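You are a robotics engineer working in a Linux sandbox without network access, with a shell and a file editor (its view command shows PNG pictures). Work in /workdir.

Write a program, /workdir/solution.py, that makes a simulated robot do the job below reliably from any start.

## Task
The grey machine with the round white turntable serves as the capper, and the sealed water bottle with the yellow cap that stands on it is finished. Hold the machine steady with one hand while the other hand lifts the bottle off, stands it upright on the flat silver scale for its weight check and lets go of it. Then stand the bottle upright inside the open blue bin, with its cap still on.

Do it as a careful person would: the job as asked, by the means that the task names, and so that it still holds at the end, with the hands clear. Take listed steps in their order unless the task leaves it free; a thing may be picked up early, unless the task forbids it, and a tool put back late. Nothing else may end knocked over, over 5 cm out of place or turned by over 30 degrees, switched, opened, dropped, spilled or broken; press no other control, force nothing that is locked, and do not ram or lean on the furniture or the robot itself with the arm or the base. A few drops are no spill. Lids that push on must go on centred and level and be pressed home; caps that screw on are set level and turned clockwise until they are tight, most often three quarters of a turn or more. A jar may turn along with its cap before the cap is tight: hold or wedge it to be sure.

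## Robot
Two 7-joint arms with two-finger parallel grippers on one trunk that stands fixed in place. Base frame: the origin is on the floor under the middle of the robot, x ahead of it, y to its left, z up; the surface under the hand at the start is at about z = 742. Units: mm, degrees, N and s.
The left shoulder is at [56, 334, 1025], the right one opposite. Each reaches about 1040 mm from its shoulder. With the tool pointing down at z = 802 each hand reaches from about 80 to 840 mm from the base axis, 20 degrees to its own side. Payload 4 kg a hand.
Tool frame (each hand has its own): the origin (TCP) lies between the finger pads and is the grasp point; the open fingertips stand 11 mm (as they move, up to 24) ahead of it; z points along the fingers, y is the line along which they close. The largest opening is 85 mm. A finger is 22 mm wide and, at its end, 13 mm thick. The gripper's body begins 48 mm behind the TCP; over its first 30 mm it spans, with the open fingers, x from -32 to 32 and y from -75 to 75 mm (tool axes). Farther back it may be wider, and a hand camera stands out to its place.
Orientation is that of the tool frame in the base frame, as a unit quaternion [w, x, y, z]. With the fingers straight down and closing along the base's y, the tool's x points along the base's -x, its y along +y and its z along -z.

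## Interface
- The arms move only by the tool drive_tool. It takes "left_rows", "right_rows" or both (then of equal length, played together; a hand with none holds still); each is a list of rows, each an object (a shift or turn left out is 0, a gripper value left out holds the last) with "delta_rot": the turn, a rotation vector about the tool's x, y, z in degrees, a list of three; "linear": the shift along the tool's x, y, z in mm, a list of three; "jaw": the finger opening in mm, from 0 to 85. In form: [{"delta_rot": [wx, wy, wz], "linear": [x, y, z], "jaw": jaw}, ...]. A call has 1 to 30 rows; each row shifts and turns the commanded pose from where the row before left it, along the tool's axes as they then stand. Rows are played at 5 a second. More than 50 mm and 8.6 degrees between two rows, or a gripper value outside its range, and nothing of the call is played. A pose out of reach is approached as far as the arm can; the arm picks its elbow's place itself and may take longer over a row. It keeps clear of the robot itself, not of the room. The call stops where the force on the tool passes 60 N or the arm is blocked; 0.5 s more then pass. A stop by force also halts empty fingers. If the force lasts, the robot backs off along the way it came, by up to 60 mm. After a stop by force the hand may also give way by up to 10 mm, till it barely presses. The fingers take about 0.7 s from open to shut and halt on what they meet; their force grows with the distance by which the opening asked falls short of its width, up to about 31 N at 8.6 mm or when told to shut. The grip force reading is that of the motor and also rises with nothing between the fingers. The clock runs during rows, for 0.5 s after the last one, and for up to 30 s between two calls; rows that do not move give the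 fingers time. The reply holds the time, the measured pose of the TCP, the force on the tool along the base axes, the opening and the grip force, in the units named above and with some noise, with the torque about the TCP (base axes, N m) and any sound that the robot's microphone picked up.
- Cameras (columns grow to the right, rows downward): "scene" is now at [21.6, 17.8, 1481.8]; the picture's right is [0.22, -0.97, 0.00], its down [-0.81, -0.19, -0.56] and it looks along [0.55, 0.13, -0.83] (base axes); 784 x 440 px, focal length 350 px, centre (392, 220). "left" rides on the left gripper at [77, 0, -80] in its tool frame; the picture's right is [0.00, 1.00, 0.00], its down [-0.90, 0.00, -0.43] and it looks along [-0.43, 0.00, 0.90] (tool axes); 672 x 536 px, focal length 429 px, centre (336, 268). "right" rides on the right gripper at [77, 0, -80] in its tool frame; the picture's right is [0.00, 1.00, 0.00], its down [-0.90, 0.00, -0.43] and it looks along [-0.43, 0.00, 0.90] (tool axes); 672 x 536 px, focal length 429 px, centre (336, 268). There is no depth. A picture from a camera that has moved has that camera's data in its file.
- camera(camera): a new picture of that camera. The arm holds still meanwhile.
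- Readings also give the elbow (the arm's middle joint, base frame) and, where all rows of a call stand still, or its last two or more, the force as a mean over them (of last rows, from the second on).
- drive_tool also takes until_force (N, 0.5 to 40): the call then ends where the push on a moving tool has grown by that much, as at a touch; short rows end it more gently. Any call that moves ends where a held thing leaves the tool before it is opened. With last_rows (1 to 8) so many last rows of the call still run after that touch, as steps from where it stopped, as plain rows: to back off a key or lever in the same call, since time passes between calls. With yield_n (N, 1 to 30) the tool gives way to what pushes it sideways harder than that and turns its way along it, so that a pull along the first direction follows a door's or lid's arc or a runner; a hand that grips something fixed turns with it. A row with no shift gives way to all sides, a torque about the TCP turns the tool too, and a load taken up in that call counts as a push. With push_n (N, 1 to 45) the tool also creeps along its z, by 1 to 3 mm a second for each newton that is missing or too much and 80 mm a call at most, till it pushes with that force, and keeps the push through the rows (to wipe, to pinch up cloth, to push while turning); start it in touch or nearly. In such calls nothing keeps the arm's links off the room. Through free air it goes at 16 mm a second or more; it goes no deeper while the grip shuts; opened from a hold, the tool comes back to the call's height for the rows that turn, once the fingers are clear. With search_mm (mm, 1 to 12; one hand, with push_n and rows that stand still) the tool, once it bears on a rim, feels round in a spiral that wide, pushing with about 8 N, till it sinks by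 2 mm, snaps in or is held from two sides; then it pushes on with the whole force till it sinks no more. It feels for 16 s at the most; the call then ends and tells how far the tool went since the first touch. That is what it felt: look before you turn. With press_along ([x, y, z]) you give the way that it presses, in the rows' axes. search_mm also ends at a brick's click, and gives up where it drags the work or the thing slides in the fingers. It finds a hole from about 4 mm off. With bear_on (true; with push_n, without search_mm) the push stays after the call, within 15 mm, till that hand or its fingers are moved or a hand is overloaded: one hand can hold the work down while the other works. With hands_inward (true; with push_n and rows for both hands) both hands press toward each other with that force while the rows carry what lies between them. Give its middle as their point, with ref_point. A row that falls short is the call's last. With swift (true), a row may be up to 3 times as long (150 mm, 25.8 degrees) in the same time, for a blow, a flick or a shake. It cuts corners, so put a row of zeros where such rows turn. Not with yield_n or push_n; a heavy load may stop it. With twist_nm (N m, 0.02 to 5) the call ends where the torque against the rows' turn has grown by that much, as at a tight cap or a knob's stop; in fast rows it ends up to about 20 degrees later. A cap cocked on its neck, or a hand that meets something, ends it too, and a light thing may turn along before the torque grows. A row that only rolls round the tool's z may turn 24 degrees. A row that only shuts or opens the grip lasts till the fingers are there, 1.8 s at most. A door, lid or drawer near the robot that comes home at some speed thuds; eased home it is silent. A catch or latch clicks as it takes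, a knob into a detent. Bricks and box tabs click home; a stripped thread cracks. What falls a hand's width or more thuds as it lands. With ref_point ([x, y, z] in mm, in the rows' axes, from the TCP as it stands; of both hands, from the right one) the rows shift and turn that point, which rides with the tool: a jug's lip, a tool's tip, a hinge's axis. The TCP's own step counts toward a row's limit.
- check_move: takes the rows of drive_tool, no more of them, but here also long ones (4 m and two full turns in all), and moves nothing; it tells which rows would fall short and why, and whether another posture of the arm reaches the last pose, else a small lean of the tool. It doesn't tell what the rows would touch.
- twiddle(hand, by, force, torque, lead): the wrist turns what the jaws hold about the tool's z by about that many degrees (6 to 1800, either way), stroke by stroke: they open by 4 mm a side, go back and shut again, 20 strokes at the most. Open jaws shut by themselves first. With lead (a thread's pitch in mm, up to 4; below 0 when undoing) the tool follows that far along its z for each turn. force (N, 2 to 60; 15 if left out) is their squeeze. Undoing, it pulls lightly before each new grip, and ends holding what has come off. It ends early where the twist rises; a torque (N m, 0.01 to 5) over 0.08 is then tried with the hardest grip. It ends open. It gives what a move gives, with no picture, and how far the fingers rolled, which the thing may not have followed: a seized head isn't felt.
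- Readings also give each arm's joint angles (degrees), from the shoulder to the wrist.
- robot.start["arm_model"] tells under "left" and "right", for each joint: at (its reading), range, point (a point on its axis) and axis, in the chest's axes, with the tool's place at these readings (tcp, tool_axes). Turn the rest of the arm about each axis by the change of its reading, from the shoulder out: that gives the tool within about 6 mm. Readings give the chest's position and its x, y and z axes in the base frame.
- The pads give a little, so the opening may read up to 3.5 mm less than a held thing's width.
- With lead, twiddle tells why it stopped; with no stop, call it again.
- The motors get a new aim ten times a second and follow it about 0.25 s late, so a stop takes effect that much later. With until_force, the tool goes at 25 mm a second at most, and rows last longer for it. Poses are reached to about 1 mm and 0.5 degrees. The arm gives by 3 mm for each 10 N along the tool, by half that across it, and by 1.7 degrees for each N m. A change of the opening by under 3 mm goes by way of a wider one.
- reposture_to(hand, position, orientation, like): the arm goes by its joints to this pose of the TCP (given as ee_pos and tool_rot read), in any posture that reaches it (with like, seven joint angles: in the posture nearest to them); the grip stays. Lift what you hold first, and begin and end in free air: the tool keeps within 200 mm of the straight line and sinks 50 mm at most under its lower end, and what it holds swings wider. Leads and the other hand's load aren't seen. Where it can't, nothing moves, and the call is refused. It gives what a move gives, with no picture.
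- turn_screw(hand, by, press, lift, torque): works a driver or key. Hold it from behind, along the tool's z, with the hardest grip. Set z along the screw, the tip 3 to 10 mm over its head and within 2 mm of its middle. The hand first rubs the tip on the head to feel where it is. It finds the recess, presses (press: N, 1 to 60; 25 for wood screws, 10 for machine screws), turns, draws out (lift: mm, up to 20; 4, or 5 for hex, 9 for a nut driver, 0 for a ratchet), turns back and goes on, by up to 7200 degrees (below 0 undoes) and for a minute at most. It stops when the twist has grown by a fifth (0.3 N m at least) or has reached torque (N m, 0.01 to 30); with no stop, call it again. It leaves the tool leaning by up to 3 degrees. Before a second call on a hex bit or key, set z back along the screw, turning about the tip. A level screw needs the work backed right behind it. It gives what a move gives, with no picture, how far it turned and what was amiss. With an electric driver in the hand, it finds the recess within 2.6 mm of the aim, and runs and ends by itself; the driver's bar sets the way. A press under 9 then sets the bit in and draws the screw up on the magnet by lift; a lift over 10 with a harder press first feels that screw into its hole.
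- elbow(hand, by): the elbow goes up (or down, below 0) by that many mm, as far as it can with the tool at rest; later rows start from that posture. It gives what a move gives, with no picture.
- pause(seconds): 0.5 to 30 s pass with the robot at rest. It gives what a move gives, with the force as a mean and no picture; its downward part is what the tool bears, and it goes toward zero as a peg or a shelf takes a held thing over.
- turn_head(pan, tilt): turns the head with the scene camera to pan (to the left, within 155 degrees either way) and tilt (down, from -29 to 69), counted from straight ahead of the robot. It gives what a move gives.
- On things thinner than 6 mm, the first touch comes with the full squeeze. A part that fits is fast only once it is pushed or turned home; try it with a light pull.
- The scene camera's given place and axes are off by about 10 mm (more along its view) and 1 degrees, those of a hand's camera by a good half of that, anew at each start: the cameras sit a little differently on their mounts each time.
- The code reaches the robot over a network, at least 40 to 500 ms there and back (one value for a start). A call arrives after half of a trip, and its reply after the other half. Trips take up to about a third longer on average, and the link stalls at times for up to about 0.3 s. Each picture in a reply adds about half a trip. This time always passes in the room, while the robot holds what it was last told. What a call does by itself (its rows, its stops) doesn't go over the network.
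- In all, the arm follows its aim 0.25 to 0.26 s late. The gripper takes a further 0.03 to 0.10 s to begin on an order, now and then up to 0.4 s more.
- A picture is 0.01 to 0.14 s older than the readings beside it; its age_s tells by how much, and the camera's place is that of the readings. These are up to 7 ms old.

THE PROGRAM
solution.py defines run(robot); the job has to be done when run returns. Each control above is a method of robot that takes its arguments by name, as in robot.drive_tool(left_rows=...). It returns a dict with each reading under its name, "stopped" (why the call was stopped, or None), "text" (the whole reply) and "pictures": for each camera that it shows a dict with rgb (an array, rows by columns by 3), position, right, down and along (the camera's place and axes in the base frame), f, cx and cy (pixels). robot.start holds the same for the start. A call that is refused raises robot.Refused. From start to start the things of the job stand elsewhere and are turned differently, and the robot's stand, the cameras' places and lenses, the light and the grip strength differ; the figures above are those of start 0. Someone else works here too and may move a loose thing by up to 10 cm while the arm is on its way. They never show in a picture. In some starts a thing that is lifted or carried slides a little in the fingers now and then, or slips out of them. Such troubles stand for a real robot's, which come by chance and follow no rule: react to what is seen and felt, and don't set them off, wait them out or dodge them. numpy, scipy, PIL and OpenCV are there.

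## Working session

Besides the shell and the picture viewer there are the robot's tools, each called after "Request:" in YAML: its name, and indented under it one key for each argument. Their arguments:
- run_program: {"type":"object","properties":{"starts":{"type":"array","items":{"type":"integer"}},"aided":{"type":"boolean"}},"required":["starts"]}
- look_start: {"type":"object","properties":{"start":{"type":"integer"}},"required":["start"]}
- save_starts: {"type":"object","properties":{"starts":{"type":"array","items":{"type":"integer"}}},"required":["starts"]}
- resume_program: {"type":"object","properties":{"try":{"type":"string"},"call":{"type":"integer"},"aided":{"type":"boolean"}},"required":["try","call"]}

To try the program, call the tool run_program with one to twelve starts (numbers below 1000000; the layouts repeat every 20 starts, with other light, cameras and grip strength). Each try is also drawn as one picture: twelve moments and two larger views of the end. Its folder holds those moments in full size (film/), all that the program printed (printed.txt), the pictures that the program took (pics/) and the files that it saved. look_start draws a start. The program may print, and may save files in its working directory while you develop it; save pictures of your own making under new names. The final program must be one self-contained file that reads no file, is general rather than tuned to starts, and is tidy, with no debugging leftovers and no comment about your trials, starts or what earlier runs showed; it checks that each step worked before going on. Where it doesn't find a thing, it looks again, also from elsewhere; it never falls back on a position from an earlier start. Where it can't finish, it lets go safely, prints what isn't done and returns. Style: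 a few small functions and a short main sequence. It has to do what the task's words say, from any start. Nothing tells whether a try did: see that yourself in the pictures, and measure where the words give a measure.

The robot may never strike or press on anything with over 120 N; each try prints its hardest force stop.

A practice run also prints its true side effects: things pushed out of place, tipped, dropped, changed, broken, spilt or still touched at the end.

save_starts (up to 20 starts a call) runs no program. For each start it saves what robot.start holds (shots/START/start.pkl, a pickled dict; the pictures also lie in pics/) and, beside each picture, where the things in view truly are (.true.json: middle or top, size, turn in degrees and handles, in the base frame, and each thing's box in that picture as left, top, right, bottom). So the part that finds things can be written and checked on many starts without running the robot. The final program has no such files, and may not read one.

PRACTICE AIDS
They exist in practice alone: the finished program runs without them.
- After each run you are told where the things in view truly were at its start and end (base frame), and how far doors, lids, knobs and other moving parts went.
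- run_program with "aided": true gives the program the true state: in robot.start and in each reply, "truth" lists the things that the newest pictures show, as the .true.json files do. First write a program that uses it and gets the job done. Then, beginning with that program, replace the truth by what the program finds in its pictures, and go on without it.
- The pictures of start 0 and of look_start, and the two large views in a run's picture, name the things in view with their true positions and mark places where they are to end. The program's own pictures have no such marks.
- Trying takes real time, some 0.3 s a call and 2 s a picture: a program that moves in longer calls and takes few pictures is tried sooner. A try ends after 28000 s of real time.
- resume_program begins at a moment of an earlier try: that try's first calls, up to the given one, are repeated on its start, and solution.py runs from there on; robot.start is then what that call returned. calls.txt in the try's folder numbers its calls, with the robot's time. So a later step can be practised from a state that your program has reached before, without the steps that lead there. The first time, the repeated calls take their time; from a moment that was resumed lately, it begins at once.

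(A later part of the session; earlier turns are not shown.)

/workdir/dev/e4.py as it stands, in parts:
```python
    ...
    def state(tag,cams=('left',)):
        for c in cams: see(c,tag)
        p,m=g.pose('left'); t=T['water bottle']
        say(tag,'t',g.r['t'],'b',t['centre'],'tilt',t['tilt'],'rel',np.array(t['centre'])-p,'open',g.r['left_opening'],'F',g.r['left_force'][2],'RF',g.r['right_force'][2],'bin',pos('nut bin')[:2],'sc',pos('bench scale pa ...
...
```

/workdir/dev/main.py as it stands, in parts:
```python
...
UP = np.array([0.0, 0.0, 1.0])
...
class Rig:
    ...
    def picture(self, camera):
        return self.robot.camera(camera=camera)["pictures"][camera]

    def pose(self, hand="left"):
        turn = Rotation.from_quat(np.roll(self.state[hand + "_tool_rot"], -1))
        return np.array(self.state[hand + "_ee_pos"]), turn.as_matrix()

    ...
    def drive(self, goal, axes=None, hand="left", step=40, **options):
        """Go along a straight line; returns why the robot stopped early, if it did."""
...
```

```bash
cd /workdir && cp dev/main.py solution.py && python3 -c "import solution"
```

```text
(no output)
```

Request:
run_program:
  starts: [20357,10168,41520,41741,41962,42183,42404,42625,42846,43067,43288,43509]

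```text
start 20357: the program ran to its end; ended at 114 s after 65 calls; force stops 0; side effects: none; picture: runs/018_start20357/film.png
truly, at the start (base frame, mm): turntable scanner middle [823.0, -150.0, 874.0], turned 180.0 degrees; water bottle middle [810.0, -150.0, 906.0], turned 180.0 degrees; bench scale pan top [603.0, 80.0, 758.0], turned -90.0 degrees; parts bin top [328.0, 56.0, 744.0], turned -153.0 degrees; nut bin middle [328.0, 56.0, 802.0], turned -153.0 degrees; bench scale tare button middle [499.0, 25.0, 759.0], slid to -0.0 (shut 0.0, open 2.0); bench scale middle [585.0, 80.0, 749.0], turned -90.0 degrees; flat plug middle [528.0, -375.0, 745.0], turned -124.0 degrees; barrel plug middle [583.0, -393.0, 745.0], turned -138.0 degrees; bench sponge middle [550.0, -120.0, 756.0]; lid middle [810.0, -150.0, 1009.0], turned 180.0 degrees; pad of test slips middle [565.0, 310.0, 744.0], turned -88.0 degrees; power lead middle [507.0, -530.0, 745.0]; scanner run key middle [697.0, -64.0, 791.0], slid to -0.0 (shut 0.0, open 2.0); data lead middle [485.0, -569.0, 744.0]; gauge zero key middle [759.0, 165.0, 761.0], slid to -0.0 (shut 0.0, open 2.0)
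truly, at the end (base frame, mm): turntable scanner middle [823.0, -150.0, 874.0], turned 180.0 degrees; water bottle middle [332.0, 48.0, 850.0], turned 147.0 degrees; bench scale pan top [603.0, 80.0, 758.0], turned -90.0 degrees; lid middle [332.0, 48.0, 954.0], turned 147.0 degrees; power lead middle [507.0, -530.0, 745.0]; data lead middle [485.0, -569.0, 744.0]; flat plug middle [528.0, -375.0, 745.0], turned -124.0 degrees; nut bin middle [328.0, 56.0, 802.0], turned -153.0 degrees; barrel plug middle [583.0, -393.0, 745.0], turned -138.0 degrees; lead sleeve middle [495.0, -667.0, 745.0], turned -177.0 degrees; red lead middle [534.0, -670.0, 745.0]; power lead plug middle [572.0, -682.0, 745.0], turned 157.0 degrees; bench scale tare button middle [499.0, 25.0, 759.0], slid to -0.0 (shut 0.0, open 2.0); data lead plug middle [556.0, -705.0, 745.0], turned -179.0 degrees; bench scale middle [585.0, 80.0, 749.0], turned -90.0 degrees
truly, parts that move: bench scale tare button slides from 0 (shut) to 2 (open) mm: -0 at the start, -0 to -0 on the way, -0 at the end; scanner run key slides from 0 (shut) to 2 (open) mm: -0 at the start, -0 to -0 on the way, -0 at the end; gauge zero key slides from 0 (shut) to 2 (open) mm: -0 at the start, -0 to -0 on the way, -0 at the end; gauge plunger slides from 0 (shut) to 85 (open) mm: -0 at the start, -0 to -0 on the way, -0 at the end; scanner platter turns from 0 (shut) to 360 (open) degrees: -0 at the start, -0 to -0 on the way, -0 at the end; lens flap turns from 0 (shut) to 120 (open) degrees: 0 at the start, 0 to 0.5 on the way, 0.5 at the end; gauge power key slides from 0 (shut) to 2 (open) mm: -0 at the start, -0 to -0 on the way, -0 at the end
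Done: the bottle was weighed and stands in the bin.

start 10168: the program ran to its end; ended at 120 s after 67 calls; force stops 0; side effects: none; picture: runs/018_start10168/film.png
truly, at the start (base frame, mm): turntable scanner middle [873.0, -100.0, 874.0], turned 180.0 degrees; water bottle middle [860.0, -100.0, 906.0], turned 180.0 degrees; bench scale pan top [653.0, 130.0, 758.0], turned -90.0 degrees; parts bin top [388.0, 234.0, 744.0], turned 150.0 degrees; nut bin middle [388.0, 234.0, 802.0], turned 150.0 degrees; bench sponge middle [600.0, -70.0, 756.0]; bench scale tare button middle [549.0, 75.0, 759.0], slid to -0.0 (shut 0.0, open 2.0); flat plug middle [578.0, -325.0, 745.0], turned -124.0 degrees; bench scale middle [635.0, 130.0, 749.0], turned -90.0 degrees; barrel plug middle [633.0, -343.0, 745.0], turned -138.0 degrees
truly, at the end (base frame, mm): turntable scanner middle [873.0, -100.0, 874.0], turned 180.0 degrees; water bottle middle [392.0, 240.0, 850.0], turned -169.0 degrees; bench scale pan top [653.0, 130.0, 758.0], turned -90.0 degrees; parts bin top [388.0, 234.0, 744.0], turned 150.0 degrees; lid middle [392.0, 240.0, 954.0], turned -169.0 degrees; data lead middle [536.0, -519.0, 744.0]; power lead middle [557.0, -480.0, 745.0]; nut bin middle [388.0, 234.0, 802.0], turned 150.0 degrees; red lead middle [584.0, -620.0, 745.0]; flat plug middle [578.0, -325.0, 745.0], turned -124.0 degrees; barrel plug middle [633.0, -343.0, 745.0], turned -138.0 degrees; data lead plug middle [606.0, -655.0, 745.0], turned -179.0 degrees; bench scale tare button middle [549.0, 75.0, 759.0], slid to -0.0 (shut 0.0, open 2.0); bench scale middle [635.0, 130.0, 749.0], turned -90.0 degrees; pad of test slips middle [615.0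, 360.0, 744.0], turned -88.0 degrees
truly, parts that move: bench scale tare button slides from 0 (shut) to 2 (open) mm: -0 at the start, -0 to -0 on the way, -0 at the end; gauge plunger slides from 0 (shut) to 85 (open) mm: -0 at the start, -0 to -0 on the way, -0 at the end; scanner run key slides from 0 (shut) to 2 (open) mm: -0 at the start, -0 to -0 on the way, -0 at the end; gauge zero key slides from 0 (shut) to 2 (open) mm: -0 at the start, -0 to -0 on the way, -0 at the end; scanner platter turns from 0 (shut) to 360 (open) degrees: -0 at the start, -0 to -0 on the way, 0 at the end; lens flap turns from 0 (shut) to 120 (open) degrees: 0 at the start, 0 to 0.5 on the way, 0.5 at the end; gauge power key slides from 0 (shut) to 2 (open) mm: -0 at the start, -0 to -0 on the way, -0 at the end
Done: the bottle was weighed and stands in the bin.

start 41520: the program ran to its end; ended at 103 s after 65 calls; force stops 0; side effects: none; picture: runs/018_start41520/film.png
truly, at the start (base frame, mm): turntable scanner middle [823.0, -100.0, 874.0], turned 180.0 degrees; water bottle middle [810.0, -100.0, 906.0], turned 180.0 degrees; bench scale pan top [603.0, 130.0, 758.0], turned -90.0 degrees; lead sleeve middle [495.0, -617.0, 745.0], turned -177.0 degrees; red lead middle [534.0, -620.0, 745.0]; data lead middle [486.0, -519.0, 744.0]; data lead plug middle [556.0, -655.0, 745.0], turned -179.0 degrees; power lead plug middle [572.0, -632.0, 745.0], turned 157.0 degrees; power lead middle [507.0, -480.0, 745.0]; nut bin middle [320.0, 415.0, 802.0], turned 64.0 degrees; pad of test slips middle [565.0, 360.0, 744.0], turned -88.0 degrees; gauge plunger middle [825.0, 275.0, 1063.0], slid to -0.0 (shut 0.0, open 85.0); part-peeled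 melon middle [634.0, -845.0, 794.0], turned 157.0 degrees; bench scale middle [585.0, 130.0, 749.0], turned -90.0 degrees; bench scale tare button middle [499.0, 75.0, 759.0], slid to -0.0 (shut 0.0, open 2.0); batch slip middle [570.0, 510.0, 740.0]
truly, at the end (base frame, mm): turntable scanner middle [823.0, -100.0, 874.0], turned 180.0 degrees; water bottle middle [322.0, 420.0, 850.0], turned -152.0 degrees; bench scale pan top [603.0, 130.0, 758.0], turned -90.0 degrees; lid middle [322.0, 420.0, 954.0], turned -152.0 degrees; power lead middle [507.0, -480.0, 745.0]; data lead middle [486.0, -519.0, 744.0]; nut bin middle [320.0, 415.0, 802.0], turned 64.0 degrees; lead sleeve middle [495.0, -617.0, 745.0], turned -177.0 degrees; red lead middle [534.0, -620.0, 745.0]; flat plug middle [528.0, -325.0, 745.0], turned -124.0 degrees; barrel plug middle [583.0, -343.0, 745.0], turned -138.0 degrees; power lead plug middle [572.0, -632.0, 745.0], turned 157.0 degrees; data lead plug middle [556.0, -655.0, 745.0], turned -179.0 degrees; pad of test slips middle [565.0, 360.0, 744.0], turned -88.0 degrees
truly, parts that move: gauge plunger slides from 0 (shut) to 85 (open) mm: -0 at the start, -0 to -0 on the way, -0 at the end; bench scale tare button slides from 0 (shut) to 2 (open) mm: -0 at the start, -0 to -0 on the way, -0 at the end; scanner run key slides from 0 (shut) to 2 (open) mm: -0 at the start, -0 to -0 on the way, -0 at the end; scanner platter turns from 0 (shut) to 360 (open) degrees: -0 at the start, -0 to -0 on the way, -0 at the end; lens flap turns from 0 (shut) to 120 (open) degrees: 0 at the start, 0 to 0.5 on the way, 0.5 at the end; gauge zero key slides from 0 (shut) to 2 (open) mm: -0 at the start, -0 to -0 on the way, -0 at the end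; gauge power key slides from 0 (shut) to 2 (open) mm: -0 at the start, -0 to -0 on the way, -0 at the end
Done: the bottle was weighed and stands in the bin.

start 41741: the program ran to its end; ended at 131 s after 67 calls; force stops 0; side effects: none; picture: runs/018_start41741/film.png
truly, at the start (base frame, mm): turntable scanner middle [873.0, -200.0, 874.0], turned 180.0 degrees; water bottle middle [860.0, -200.0, 906.0], turned 180.0 degrees; bench scale pan top [653.0, 30.0, 758.0], turned -90.0 degrees; parts bin top [349.0, 79.0, 744.0], turned 94.0 degrees; nut bin middle [349.0, 79.0, 802.0], turned 94.0 degrees; bench scale tare button middle [549.0, -25.0, 759.0], slid to -0.0 (shut 0.0, open 2.0); bench scale middle [635.0, 30.0, 749.0], turned -90.0 degrees; bench sponge middle [600.0, -170.0, 756.0]; pad of test slips middle [615.0, 260.0, 744.0], turned -88.0 degrees; flat plug middle [578.0, -425.0, 745.0], turned -124.0 degrees; lid middle [860.0, -200.0, 1009.0], turned 180.0 degrees; barrel plug middle [633.0, -443.0, 745.0], turned -138.0 degrees; scanner run key middle [747.0, -114.0, 791.0], slid to -0.0 (shut 0.0, open 2.0)
truly, at the end (base frame, mm): turntable scanner middle [873.0, -200.0, 874.0], turned 180.0 degrees; water bottle middle [333.0, 80.0, 850.0], turned 171.0 degrees; bench scale pan top [653.0, 30.0, 758.0], turned -90.0 degrees; lid middle [333.0, 80.0, 954.0], turned 171.0 degrees; flat plug middle [578.0, -425.0, 745.0], turned -124.0 degrees; nut bin middle [349.0, 79.0, 802.0], turned 94.0 degrees; power lead middle [557.0, -580.0, 745.0]; data lead middle [535.0, -619.0, 744.0]; barrel plug middle [633.0, -443.0, 745.0], turned -138.0 degrees; red lead middle [584.0, -720.0, 745.0]; bench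 scale tare button middle [549.0, -25.0, 759.0], slid to -0.0 (shut 0.0, open 2.0); data lead plug middle [606.0, -755.0, 745.0], turned -179.0 degrees
truly, parts that move: bench scale tare button slides from 0 (shut) to 2 (open) mm: -0 at the start, -0 to -0 on the way, -0 at the end; scanner run key slides from 0 (shut) to 2 (open) mm: -0 at the start, -0 to -0 on the way, -0 at the end; gauge plunger slides from 0 (shut) to 85 (open) mm: -0 at the start, -0 to -0 on the way, -0 at the end; gauge zero key slides from 0 (shut) to 2 (open) mm: -0 at the start, -0 to -0 on the way, -0 at the end; scanner platter turns from 0 (shut) to 360 (open) degrees: -0 at the start, -0 to -0 on the way, 0 at the end; lens flap turns from 0 (shut) to 120 (open) degrees: 0 at the start, 0 to 0.6 on the way, 0.6 at the end; gauge power key slides from 0 (shut) to 2 (open) mm: -0 at the start, -0 to -0 on the way, -0 at the end
Done: the bottle was weighed and stands in the bin.

start 41962: the program ran to its end; ended at 106 s after 67 calls; force stops 0; side effects: none; picture: runs/018_start41962/film.png
truly, at the start (base frame, mm): turntable scanner middle [823.0, -150.0, 874.0], turned 180.0 degrees; water bottle middle [810.0, -150.0, 906.0], turned 180.0 degrees; bench scale pan top [603.0, 80.0, 758.0], turned -90.0 degrees; parts bin top [303.0, 353.0, 744.0], turned -178.0 degrees; gauge plunger middle [825.0, 225.0, 1063.0], slid to -0.0 (shut 0.0, open 85.0); pad of test slips middle [565.0, 310.0, 744.0], turned -88.0 degrees; nut bin middle [303.0, 353.0, 802.0], turned -178.0 degrees; data lead middle [485.0, -569.0, 744.0]; power lead middle [507.0, -530.0, 745.0]; lead sleeve middle [495.0, -667.0, 745.0], turned -177.0 degrees; bench scale middle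 [585.0, 80.0, 749.0], turned -90.0 degrees; bench scale tare button middle [499.0, 25.0, 759.0], slid to -0.0 (shut 0.0, open 2.0); batch slip middle [570.0, 460.0, 740.0]; red lead middle [534.0, -670.0, 745.0]; gauge power key middle [759.0, 285.0, 761.0], slid to -0.0 (shut 0.0, open 2.0); flat plug middle [528.0, -375.0, 745.0], turned -124.0 degrees
truly, at the end (base frame, mm): turntable scanner middle [823.0, -150.0, 874.0], turned 180.0 degrees; water bottle middle [315.0, 356.0, 850.0], turned -163.0 degrees; bench scale pan top [603.0, 80.0, 758.0], turned -90.0 degrees; parts bin top [303.0, 353.0, 744.0], turned -178.0 degrees; lid middle [315.0, 356.0, 954.0], turned -163.0 degrees; power lead middle [507.0, -530.0, 745.0]; data lead middle [485.0, -569.0, 744.0]; nut bin middle [303.0, 353.0, 802.0], turned -178.0 degrees; flat plug middle [528.0, -375.0, 745.0], turned -124.0 degrees; barrel plug middle [583.0, -393.0, 745.0], turned -138.0 degrees; red lead middle [534.0, -670.0, 745.0]; data lead plug middle [556.0, -705.0, 745.0], turned -179.0 degrees
truly, parts that move: gauge plunger slides from 0 (shut) to 85 (open) mm: -0 at the start, -0 to -0 on the way, -0 at the end; bench scale tare button slides from 0 (shut) to 2 (open) mm: -0 at the start, -0 to -0 on the way, -0 at the end; gauge power key slides from 0 (shut) to 2 (open) mm: -0 at the start, -0 to -0 on the way, -0 at the end; scanner run key slides from 0 (shut) to 2 (open) mm: -0 at the start, -0 to -0 on the way, -0 at the end; scanner platter turns from 0 (shut) to 360 (open) degrees: -0 at the start, -0 to -0 on the way, 0 at the end; lens flap turns from 0 (shut) to 120 (open) degrees: 0 at the start, 0 to 0.5 on the way, 0.5 at the end; gauge zero key slides from 0 (shut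) to 2 (open) mm: -0 at the start, -0 to -0 on the way, -0 at the end
Done: the bottle was weighed and stands in the bin.

start 42183: the program ran to its end; ended at 125 s after 65 calls; force stops 0; side effects: none; picture: runs/018_start42183/film.png
truly, at the start (base frame, mm): turntable scanner middle [823.0, -100.0, 874.0], turned 180.0 degrees; water bottle middle [810.0, -100.0, 906.0], turned 180.0 degrees; bench scale pan top [603.0, 130.0, 758.0], turned -90.0 degrees; parts bin top [337.0, 196.0, 744.0], turned 5.0 degrees; nut bin middle [337.0, 196.0, 802.0], turned 5.0 degrees; gauge plunger middle [825.0, 275.0, 1063.0], slid to -0.0 (shut 0.0, open 85.0); bench scale middle [585.0, 130.0, 749.0], turned -90.0 degrees; bench scale tare button middle [499.0, 75.0, 759.0], slid to -0.0 (shut 0.0, open 2.0); pad of test slips middle [565.0, 360.0, 744.0], turned -88.0 degrees; bench sponge middle [550.0, -70.0, 756.0]; lid middle [810.0, -100.0, 1009.0], turned 180.0 degrees; gauge zero key middle [759.0, 215.0, 761.0], slid to -0.0 (shut 0.0, open 2.0); gauge power key middle [759.0, 335.0, 761.0], slid to -0.0 (shut 0.0, open 2.0); scanner run key middle [697.0, -14.0, 791.0], slid to -0.0 (shut 0.0, open 2.0); force gauge middle [845.0, 275.0, 871.0], turned 180.0 degrees; flat plug middle [528.0, -325.0, 745.0], turned -124.0 degrees
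truly, at the end (base frame, mm): turntable scanner middle [823.0, -100.0, 874.0], turned 180.0 degrees; water bottle middle [336.0, 189.0, 850.0], turned 162.0 degrees; bench scale pan top [603.0, 130.0, 758.0], turned -90.0 degrees; lid middle [336.0, 189.0, 954.0], turned 162.0 degrees; power lead middle [507.0, -480.0, 745.0]; data lead middle [486.0, -519.0, 744.0]; nut bin middle [337.0, 196.0, 802.0], turned 5.0 degrees; lead sleeve middle [495.0, -617.0, 745.0], turned -177.0 degrees; red lead middle [534.0, -620.0, 745.0]; flat plug middle [528.0, -325.0, 745.0], turned -124.0 degrees; barrel plug middle [583.0, -343.0, 745.0], turned -138.0 degrees; power lead plug middle [572.0, -632.0, 745.0], turned 157.0 degrees; data lead plug middle [556.0, -655.0, 745.0], turned -179.0 degrees; bench scale tare button middle [499.0, 75.0, 759.0], slid to -0.0 (shut 0.0, open 2.0); bench scale middle [585.0, 130.0, 749.0], turned -90.0 degrees
truly, parts that move: gauge plunger slides from 0 (shut) to 85 (open) mm: -0 at the start, -0 to -0 on the way, -0 at the end; bench scale tare button slides from 0 (shut) to 2 (open) mm: -0 at the start, -0 to -0 on the way, -0 at the end; gauge zero key slides from 0 (shut) to 2 (open) mm: -0 at the start, -0 to -0 on the way, -0 at the end; gauge power key slides from 0 (shut) to 2 (open) mm: -0 at the start, -0 to -0 on the way, -0 at the end; scanner run key slides from 0 (shut) to 2 (open) mm: -0 at the start, -0 to -0 on the way, -0 at the end; scanner platter turns from 0 (shut) to 360 (open) degrees: -0 at the start, -0.1 to -0 on the way, -0.1 at the end; lens flap turns from 0 (shut) to 120 (open) degrees: 0 at the start, 0 to 0.6 on the way, 0.6 at the end
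Done: the bottle was weighed and stands in the bin.

start 42404: the program ran to its end; ended at 113 s after 65 calls; force stops 0; side effects: none; picture: runs/018_start42404/film.png
truly, at the start (base frame, mm): turntable scanner middle [823.0, -200.0, 874.0], turned -180.0 degrees; water bottle middle [810.0, -200.0, 906.0], turned -180.0 degrees; bench scale pan top [603.0, 30.0, 758.0], turned -90.0 degrees; parts bin top [334.0, 351.0, 744.0], turned 43.0 degrees; bench sponge middle [550.0, -170.0, 756.0]; bench scale tare button middle [499.0, -25.0, 759.0], slid to -0.0 (shut 0.0, open 2.0); lid middle [810.0, -200.0, 1009.0], turned 180.0 degrees; nut bin middle [334.0, 351.0, 802.0], turned 43.0 degrees; scanner run key middle [697.0, -114.0, 791.0], slid to -0.0 (shut 0.0, open 2.0); gauge plunger middle [825.0, 175.0, 1063.0], slid to -0.0 (shut 0.0, open 85.0); bench scale middle [585.0, 30.0, 749.0], turned -90.0 degrees; pad of test slips middle [565.0, 260.0, 744.0], turned -88.0 degrees
truly, at the end (base frame, mm): turntable scanner middle [823.0, -200.0, 874.0], turned -180.0 degrees; water bottle middle [334.0, 352.0, 850.0], turned -151.0 degrees; bench scale pan top [603.0, 30.0, 758.0], turned -90.0 degrees; lid middle [334.0, 352.0, 954.0], turned -151.0 degrees; flat plug middle [529.0, -425.0, 745.0], turned -124.0 degrees; power lead middle [507.0, -580.0, 745.0]; barrel plug middle [583.0, -443.0, 745.0], turned -138.0 degrees; nut bin middle [334.0, 351.0, 802.0], turned 43.0 degrees; data lead middle [486.0, -619.0, 744.0]; lead sleeve middle [495.0, -717.0, 745.0], turned -177.0 degrees; red lead middle [535.0, -720.0, 745.0]; power lead plug middle [573.0, -732.0, 745.0], turned 157.0 degrees; data lead plug middle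 [556.0, -755.0, 745.0], turned -179.0 degrees; rubber stamp middle [530.0, 540.0, 779.0], turned -90.0 degrees; batch slip middle [570.0, 410.0, 740.0]; pad of test slips middle [565.0, 260.0, 744.0], turned -88.0 degrees
truly, parts that move: bench scale tare button slides from 0 (shut) to 2 (open) mm: -0 at the start, -0 to -0 on the way, -0 at the end; scanner run key slides from 0 (shut) to 2 (open) mm: -0 at the start, -0 to -0 on the way, -0 at the end; gauge plunger slides from 0 (shut) to 85 (open) mm: -0 at the start, -0 to -0 on the way, -0 at the end; gauge zero key slides from 0 (shut) to 2 (open) mm: -0 at the start, -0 to -0 on the way, -0 at the end; scanner platter turns from 0 (shut) to 360 (open) degrees: -0 at the start, -0 to -0 on the way, -0 at the end; lens flap turns from 0 (shut) to 120 (open) degrees: 0 at the start, 0 to 0.5 on the way, 0.5 at the end; gauge power key slides from 0 (shut) to 2 (open) mm: -0 at the start, -0 to -0 on the way, -0 at the end
Done: the bottle was weighed and stands in the bin.

start 42625: the program ran to its end; ended at 119 s after 65 calls; force stops 0; side effects: none; picture: runs/018_start42625/film.png
truly, at the start (base frame, mm): turntable scanner middle [823.0, -150.0, 874.0], turned 180.0 degrees; water bottle middle [810.0, -150.0, 906.0], turned 180.0 degrees; bench scale pan top [603.0, 80.0, 758.0], turned -90.0 degrees; parts bin top [384.0, 124.0, 744.0], turned -1.0 degrees; bench sponge middle [550.0, -120.0, 756.0]; lid middle [810.0, -150.0, 1009.0], turned 180.0 degrees; flat plug middle [528.0, -375.0, 745.0], turned -124.0 degrees; nut bin middle [384.0, 124.0, 802.0], turned -1.0 degrees; barrel plug middle [583.0, -393.0, 745.0], turned -138.0 degrees; scanner run key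 middle [697.0, -64.0, 791.0], slid to -0.0 (shut 0.0, open 2.0); bench scale tare button middle [499.0, 25.0, 759.0], slid to -0.0 (shut 0.0, open 2.0); scanner platter middle [810.0, -150.0, 796.0], turned to -0.0 degrees (shut 0.0, open 360.0); gauge plunger middle [825.0, 225.0, 1063.0], slid to -0.0 (shut 0.0, open 85.0); pad of test slips middle [565.0, 310.0, 744.0], turned -88.0 degrees; power lead middle [507.0, -530.0, 745.0]; bench scale middle [585.0, 80.0, 749.0], turned -90.0 degrees
truly, at the end (base frame, mm): turntable scanner middle [823.0, -150.0, 874.0], turned 180.0 degrees; water bottle middle [379.0, 119.0, 850.0], turned 160.0 degrees; bench scale pan top [603.0, 80.0, 758.0], turned -90.0 degrees; lid middle [379.0, 119.0, 954.0], turned 160.0 degrees; power lead middle [507.0, -530.0, 745.0]; data lead middle [485.0, -569.0, 744.0]; nut bin middle [384.0, 124.0, 802.0], turned -1.0 degrees; flat plug middle [528.0, -375.0, 745.0], turned -124.0 degrees; barrel plug middle [583.0, -393.0, 745.0], turned -138.0 degrees; lead sleeve middle [495.0, -667.0, 745.0], turned -177.0 degrees; red lead middle [534.0, -670.0, 745.0]; bench scale tare button middle [499.0, 25.0, 759.0], slid to -0.0 (shut 0.0, open 2.0); power lead plug middle [572.0, -682.0, 745.0], turned 157.0 degrees; data lead plug middle [556.0, -705.0, 745.0], turned -179.0 degrees; bench scale middle [585.0, 80.0, 749.0], turned -90.0 degrees
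truly, parts that move: scanner run key slides from 0 (shut) to 2 (open) mm: -0 at the start, -0 to -0 on the way, -0 at the end; bench scale tare button slides from 0 (shut) to 2 (open) mm: -0 at the start, -0 to -0 on the way, -0 at the end; scanner platter turns from 0 (shut) to 360 (open) degrees: -0 at the start, -0 to -0 on the way, 0 at the end; gauge plunger slides from 0 (shut) to 85 (open) mm: -0 at the start, -0 to -0 on the way, -0 at the end; lens flap turns from 0 (shut) to 120 (open) degrees: 0 at the start, 0 to 0.5 on the way, 0.5 at the end; gauge zero key slides from 0 (shut) to 2 (open) mm: -0 at the start, -0 to -0 on the way, -0 at the end; gauge power key slides from 0 (shut) to 2 (open) mm: -0 at the start, -0 to -0 on the way, -0 at the end
Done: the bottle was weighed and stands in the bin.

start 42846: the program ran to its end; ended at 111 s after 66 calls; force stops 0; side effects: none; picture: runs/018_start42846/film.png
truly, at the start (base frame, mm): turntable scanner middle [823.0, -200.0, 874.0], turned 180.0 degrees; water bottle middle [810.0, -200.0, 906.0], turned 180.0 degrees; bench scale pan top [603.0, 30.0, 758.0], turned -90.0 degrees; parts bin top [300.0, 393.0, 744.0], turned 175.0 degrees; pad of test slips middle [565.0, 260.0, 744.0], turned -88.0 degrees; bench scale tare button middle [499.0, -25.0, 759.0], slid to -0.0 (shut 0.0, open 2.0); bench scale middle [585.0, 30.0, 749.0], turned -90.0 degrees; nut bin middle [300.0, 393.0, 802.0], turned 175.0 degrees; gauge plunger middle [825.0, 175.0, 1063.0], slid to -0.0 (shut 0.0, open 85.0); data lead middle [485.0, -619.0, 744.0]; power lead middle [507.0, -580.0, 745.0]; lead sleeve middle [495.0, -717.0, 745.0], turned -177.0 degrees; batch slip middle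 [570.0, 410.0, 740.0]; flat plug middle [528.0, -425.0, 745.0], turned -124.0 degrees; red lead middle [534.0, -720.0, 745.0]; gauge zero key middle [759.0, 115.0, 761.0], slid to -0.0 (shut 0.0, open 2.0)
truly, at the end (base frame, mm): turntable scanner middle [823.0, -200.0, 874.0], turned 180.0 degrees; water bottle middle [309.0, 402.0, 850.0], turned -140.0 degrees; bench scale pan top [603.0, 30.0, 758.0], turned -90.0 degrees; parts bin top [300.0, 393.0, 744.0], turned 175.0 degrees; lid middle [309.0, 402.0, 954.0], turned -140.0 degrees; flat plug middle [528.0, -425.0, 745.0], turned -124.0 degrees; nut bin middle [300.0, 393.0, 802.0], turned 175.0 degrees; barrel plug middle [583.0, -443.0, 745.0], turned -138.0 degrees; power lead middle [507.0, -580.0, 745.0]; data lead middle [485.0, -619.0, 744.0]; lead sleeve middle [495.0, -717.0, 745.0], turned -177.0 degrees; red lead middle [534.0, -720.0, 745.0]; power lead plug middle [572.0, -732.0, 745.0], turned 157.0 degrees; rubber stamp middle [530.0, 540.0, 779.0], turned -90.0 degrees; data lead plug middle [556.0, -755.0, 745.0], turned -179.0 degrees
truly, parts that move: bench scale tare button slides from 0 (shut) to 2 (open) mm: -0 at the start, -0 to -0 on the way, -0 at the end; gauge plunger slides from 0 (shut) to 85 (open) mm: -0 at the start, -0 to -0 on the way, -0 at the end; gauge zero key slides from 0 (shut) to 2 (open) mm: -0 at the start, -0 to -0 on the way, -0 at the end; scanner run key slides from 0 (shut) to 2 (open) mm: -0 at the start, -0 to -0 on the way, -0 at the end; lens flap turns from 0 (shut) to 120 (open) degrees: 0 at the start, 0 to 0.5 on the way, 0.5 at the end; scanner platter turns from 0 (shut) to 360 (open) degrees: -0 at the start, -0 to -0 on the way, 0 at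 the end; gauge power key slides from 0 (shut) to 2 (open) mm: -0 at the start, -0 to -0 on the way, -0 at the end
Done: the bottle was weighed and stands in the bin.

start 43067: the program ran to its end; ended at 105 s after 65 calls; force stops 0; side effects: none; picture: runs/018_start43067/film.png
truly, at the start (base frame, mm): turntable scanner middle [823.0, -200.0, 874.0], turned -180.0 degrees; water bottle middle [810.0, -200.0, 906.0], turned -180.0 degrees; bench scale pan top [603.0, 30.0, 758.0], turned -90.0 degrees; parts bin top [298.0, 208.0, 744.0], turned -173.0 degrees; bench sponge middle [550.0, -170.0, 756.0]; nut bin middle [298.0, 208.0, 802.0], turned -173.0 degrees; bench scale tare button middle [499.0, -25.0, 759.0], slid to -0.0 (shut 0.0, open 2.0); gauge plunger middle [825.0, 175.0, 1063.0], slid to -0.0 (shut 0.0, open 85.0); lid middle [810.0, -200.0, 1009.0], turned 180.0 degrees; pad of test slips middle [565.0, 260.0, 744.0], turned -88.0 degrees; scanner run key middle [697.0, -114.0, 791.0], slid to -0.0 (shut 0.0, open 2.0); bench scale middle [585.0, 30.0, 749.0], turned -90.0 degrees; flat plug middle [529.0, -425.0, 745.0], turned -124.0 degrees
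truly, at the end (base frame, mm): turntable scanner middle [823.0, -200.0, 874.0], turned -180.0 degrees; water bottle middle [294.0, 205.0, 850.0], turned 176.0 degrees; bench scale pan top [603.0, 30.0, 758.0], turned -90.0 degrees; lid middle [294.0, 205.0, 954.0], turned 176.0 degrees; flat plug middle [529.0, -425.0, 745.0], turned -124.0 degrees; nut bin middle [298.0, 208.0, 802.0], turned -173.0 degrees; power lead middle [507.0, -580.0, 745.0]; barrel plug middle [583.0, -443.0, 745.0], turned -138.0 degrees; data lead middle [486.0, -619.0, 744.0]; red lead middle [535.0, -720.0, 745.0]; data lead plug middle [556.0, -755.0, 745.0], turned -179.0 degrees
truly, parts that move: bench scale tare button slides from 0 (shut) to 2 (open) mm: -0 at the start, -0 to -0 on the way, -0 at the end; gauge plunger slides from 0 (shut) to 85 (open) mm: -0 at the start, -0 to -0 on the way, -0 at the end; scanner run key slides from 0 (shut) to 2 (open) mm: -0 at the start, -0 to -0 on the way, -0 at the end; gauge zero key slides from 0 (shut) to 2 (open) mm: -0 at the start, -0 to -0 on the way, -0 at the end; scanner platter turns from 0 (shut) to 360 (open) degrees: -0 at the start, -0 to -0 on the way, 0 at the end; lens flap turns from 0 (shut) to 120 (open) degrees: 0 at the start, 0 to 0.5 on the way, 0.5 at the end; gauge power key slides from 0 (shut) to 2 (open) mm: -0 at the start, -0 to -0 on the way, -0 at the end
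Done: the bottle was weighed and stands in the bin.

start 43288: the program ran to its end; ended at 119 s after 65 calls; force stops 0; side effects: none; picture: runs/018_start43288/film.png
truly, at the start (base frame, mm): turntable scanner middle [873.0, -100.0, 874.0], turned -180.0 degrees; water bottle middle [860.0, -100.0, 906.0], turned -180.0 degrees; bench scale pan top [653.0, 130.0, 758.0], turned -90.0 degrees; parts bin top [388.0, 234.0, 744.0], turned 150.0 degrees; nut bin middle [388.0, 234.0, 802.0], turned 150.0 degrees; bench sponge middle [600.0, -70.0, 756.0]; bench scale tare button middle [549.0, 75.0, 759.0], slid to -0.0 (shut 0.0, open 2.0); flat plug middle [579.0, -325.0, 745.0], turned -124.0 degrees; bench scale middle [635.0, 130.0, 749.0], turned -90.0 degrees; barrel plug middle [633.0, -343.0, 745.0], turned -138.0 degrees; pad of test slips middle [615.0, 360.0, 744.0], turned -88.0 degrees; lid middle [860.0, -100.0, 1009.0], turned 180.0 degrees; scanner run key middle [747.0, -14.0, 791.0], slid to -0.0 (shut 0.0, open 2.0)
truly, at the end (base frame, mm): turntable scanner middle [873.0, -100.0, 874.0], turned -180.0 degrees; water bottle middle [394.0, 241.0, 850.0], turned -169.0 degrees; bench scale pan top [653.0, 130.0, 758.0], turned -90.0 degrees; parts bin top [388.0, 234.0, 744.0], turned 150.0 degrees; lid middle [394.0, 241.0, 954.0], turned -169.0 degrees; data lead middle [536.0, -519.0, 744.0]; power lead middle [557.0, -480.0, 745.0]; nut bin middle [388.0, 234.0, 802.0], turned 150.0 degrees; lead sleeve middle [545.0, -617.0, 745.0], turned -177.0 degrees; red lead middle [585.0, -620.0, 745.0]; flat plug middle [579.0, -325.0, 745.0], turned -124.0 degrees; barrel plug middle [633.0, -343.0, 745.0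], turned -138.0 degrees; power lead plug middle [623.0, -632.0, 745.0], turned 157.0 degrees; data lead plug middle [606.0, -655.0, 745.0], turned -179.0 degrees; bench scale tare button middle [549.0, 75.0, 759.0], slid to -0.0 (shut 0.0, open 2.0); bench scale middle [635.0, 130.0, 749.0], turned -90.0 degrees
truly, parts that move: bench scale tare button slides from 0 (shut) to 2 (open) mm: -0 at the start, -0 to -0 on the way, -0 at the end; scanner run key slides from 0 (shut) to 2 (open) mm: -0 at the start, -0 to -0 on the way, -0 at the end; gauge plunger slides from 0 (shut) to 85 (open) mm: -0 at the start, -0 to -0 on the way, -0 at the end; scanner platter turns from 0 (shut) to 360 (open) degrees: -0 at the start, -0 to -0 on the way, 0 at the end; lens flap turns from 0 (shut) to 120 (open) degrees: 0 at the start, 0 to 0.6 on the way, 0.6 at the end; gauge zero key slides from 0 (shut) to 2 (open) mm: -0 at the start, -0 to -0 on the way, -0 at the end; gauge power key slides from 0 (shut) to 2 (open) mm: -0 at the start, -0 to -0 on the way, -0 at the end
Done: the bottle was weighed and stands in the bin.

start 43509: the program ran to its end; ended at 102 s after 67 calls; force stops 0; side effects: none; picture: runs/018_start43509/film.png
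truly, at the start (base frame, mm): turntable scanner middle [873.0, -100.0, 874.0], turned 180.0 degrees; water bottle middle [860.0, -100.0, 906.0], turned 180.0 degrees; bench scale pan top [653.0, 130.0, 758.0], turned -90.0 degrees; parts bin top [383.0, 469.0, 744.0], turned -86.0 degrees; lead sleeve middle [545.0, -617.0, 745.0], turned -177.0 degrees; data lead middle [536.0, -519.0, 744.0]; red lead middle [584.0, -620.0, 745.0]; data lead plug middle [606.0, -655.0, 745.0], turned -179.0 degrees; power lead middle [557.0, -480.0, 745.0]; power lead plug middle [622.0, -632.0, 745.0], turned 157.0 degrees; nut bin middle [383.0, 469.0, 802.0], turned -86.0 degrees; pad of test slips middle [615.0, 360.0, 744.0], turned -88.0 degrees; bench scale tare button middle [549.0, 75.0, 759.0], slid to -0.0 (shut 0.0, open 2.0); bench scale middle [635.0, 130.0, 749.0], turned -90.0 degrees; gauge plunger middle [875.0, 275.0, 1063.0], slid to -0.0 (shut 0.0, open 85.0); part-peeled melon middle [684.0, -845.0, 794.0], turned 157.0 degrees
truly, at the end (base frame, mm): turntable scanner middle [873.0, -100.0, 874.0], turned 180.0 degrees; water bottle middle [379.0, 466.0, 850.0], turned -131.0 degrees; bench scale pan top [653.0, 130.0, 758.0], turned -90.0 degrees; lid middle [379.0, 466.0, 954.0], turned -131.0 degrees; data lead middle [536.0, -519.0, 744.0]; power lead middle [557.0, -480.0, 745.0]; nut bin middle [383.0, 469.0, 802.0], turned -86.0 degrees; red lead middle [584.0, -620.0, 745.0]; flat plug middle [578.0, -325.0, 745.0], turned -124.0 degrees; barrel plug middle [633.0, -343.0, 745.0], turned -138.0 degrees; data lead plug middle [606.0, -655.0, 745.0], turned -179.0 degrees; rubber stamp middle [580.0, 640.0, 779.0], turned -90.0 degrees;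 batch slip middle [620.0, 510.0, 740.0]
truly, parts that move: bench scale tare button slides from 0 (shut) to 2 (open) mm: -0 at the start, -0 to -0 on the way, -0 at the end; gauge plunger slides from 0 (shut) to 85 (open) mm: -0 at the start, -0 to -0 on the way, -0 at the end; scanner run key slides from 0 (shut) to 2 (open) mm: -0 at the start, -0 to -0 on the way, -0 at the end; scanner platter turns from 0 (shut) to 360 (open) degrees: -0 at the start, -0 to -0 on the way, -0 at the end; lens flap turns from 0 (shut) to 120 (open) degrees: 0 at the start, 0 to 0.5 on the way, 0.5 at the end; gauge zero key slides from 0 (shut) to 2 (open) mm: -0 at the start, -0 to -0 on the way, -0 at the end; gauge power key slides from 0 (shut) to 2 (open) mm: -0 at the start, -0 to -0 on the way, -0 at the end
Done: the bottle was weighed and stands in the bin.
```

```bash
cd /workdir && cat > dev/probe.py <<'EOF'


def run(robot):
    rig = Rig(robot)
    for k in range(6):
        stopped = rig.drive(rig.pose()[0] + 18 * UP, step=5)
        print(rig.state['t'], rig.state['left_ee_pos'], rig.state['left_force'], rig.state['left_opening'], rig.state['left_grip_force'], stopped)
        if rig.state['left_opening'] < 10:
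            break
    rig.picture('left')
EOF
cat dev/main.py dev/probe.py > solution.py
```

```text
(no output)
```

Request:
resume_program:
  try: "runs/015_start10168"
  call: 56

```text
start 10168: the program ran to its end; ended at 101 s after 3 calls; force stops 0; side effects: none; picture: runs/019_start10168/film.png
truly, at the start (base frame, mm): turntable scanner middle [873.0, -100.0, 874.0], turned 180.0 degrees; water bottle middle [860.0, -100.0, 906.0], turned 180.0 degrees; bench scale pan top [653.0, 130.0, 758.0], turned -90.0 degrees; parts bin top [388.0, 234.0, 744.0], turned 150.0 degrees; nut bin middle [388.0, 234.0, 802.0], turned 150.0 degrees; bench sponge middle [600.0, -70.0, 756.0]; bench scale tare button middle [549.0, 75.0, 759.0], slid to -0.0 (shut 0.0, open 2.0); flat plug middle [578.0, -325.0, 745.0], turned -124.0 degrees; bench scale middle [635.0, 130.0, 749.0], turned -90.0 degrees; barrel plug middle [633.0, -343.0, 745.0], turned -138.0 degrees
truly, at the end (base frame, mm): turntable scanner middle [873.0, -100.0, 874.0], turned 180.0 degrees; water bottle middle [655.0, 136.0, 864.0], turned -172.0 degrees; bench scale pan top [653.0, 130.0, 758.0], turned -90.0 degrees; parts bin top [388.0, 234.0, 744.0], turned 150.0 degrees; lid middle [655.0, 136.0, 968.0], turned -172.0 degrees; bench scale middle [635.0, 130.0, 749.0], turned -90.0 degrees; gauge plunger middle [875.0, 275.0, 1063.0], slid to -0.0 (shut 0.0, open 85.0); bench scale tare button middle [549.0, 75.0, 759.0], slid to -0.0 (shut 0.0, open 2.0); scanner run key middle [747.0, -14.0, 791.0], slid to -0.0 (shut 0.0, open 2.0); gauge zero key middle [809.0, 215.0, 761.0], slid to -0.0 (shut 0.0, open 2.0); bench sponge middle [600.0, -70.0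, 756.0]; force gauge middle [895.0, 275.0, 871.0], turned 180.0 degrees; data lead middle [536.0, -519.0, 744.0]; power lead middle [557.0, -480.0, 745.0]; pad of test slips middle [615.0, 360.0, 744.0], turned -88.0 degrees; gauge power key middle [809.0, 335.0, 761.0], slid to -0.0 (shut 0.0, open 2.0)
truly, parts that move: bench scale tare button slides from 0 (shut) to 2 (open) mm: -0 at the start, -0 to -0 on the way, -0 at the end; scanner run key slides from 0 (shut) to 2 (open) mm: -0 at the start, -0 to -0 on the way, -0 at the end; gauge plunger slides from 0 (shut) to 85 (open) mm: -0 at the start, -0 to -0 on the way, -0 at the end; gauge zero key slides from 0 (shut) to 2 (open) mm: -0 at the start, -0 to -0 on the way, -0 at the end; gauge power key slides from 0 (shut) to 2 (open) mm: -0 at the start, -0 to -0 on the way, -0 at the end
99.1 [654.6, 136.9, 1003.4] [0.4, -0.5, -1.5] 32.1 0.5 None
100.3 [654.7, 136.5, 1006.4] [-0.2, -0.5, 0.7] 0.0 20.2 stopped in row 3 (left hand): the held thing left the tool; the commanded pose is now the measured one
```

```bash
cd /workdir && cp dev/main.py solution.py
```

```text
(no output)
```

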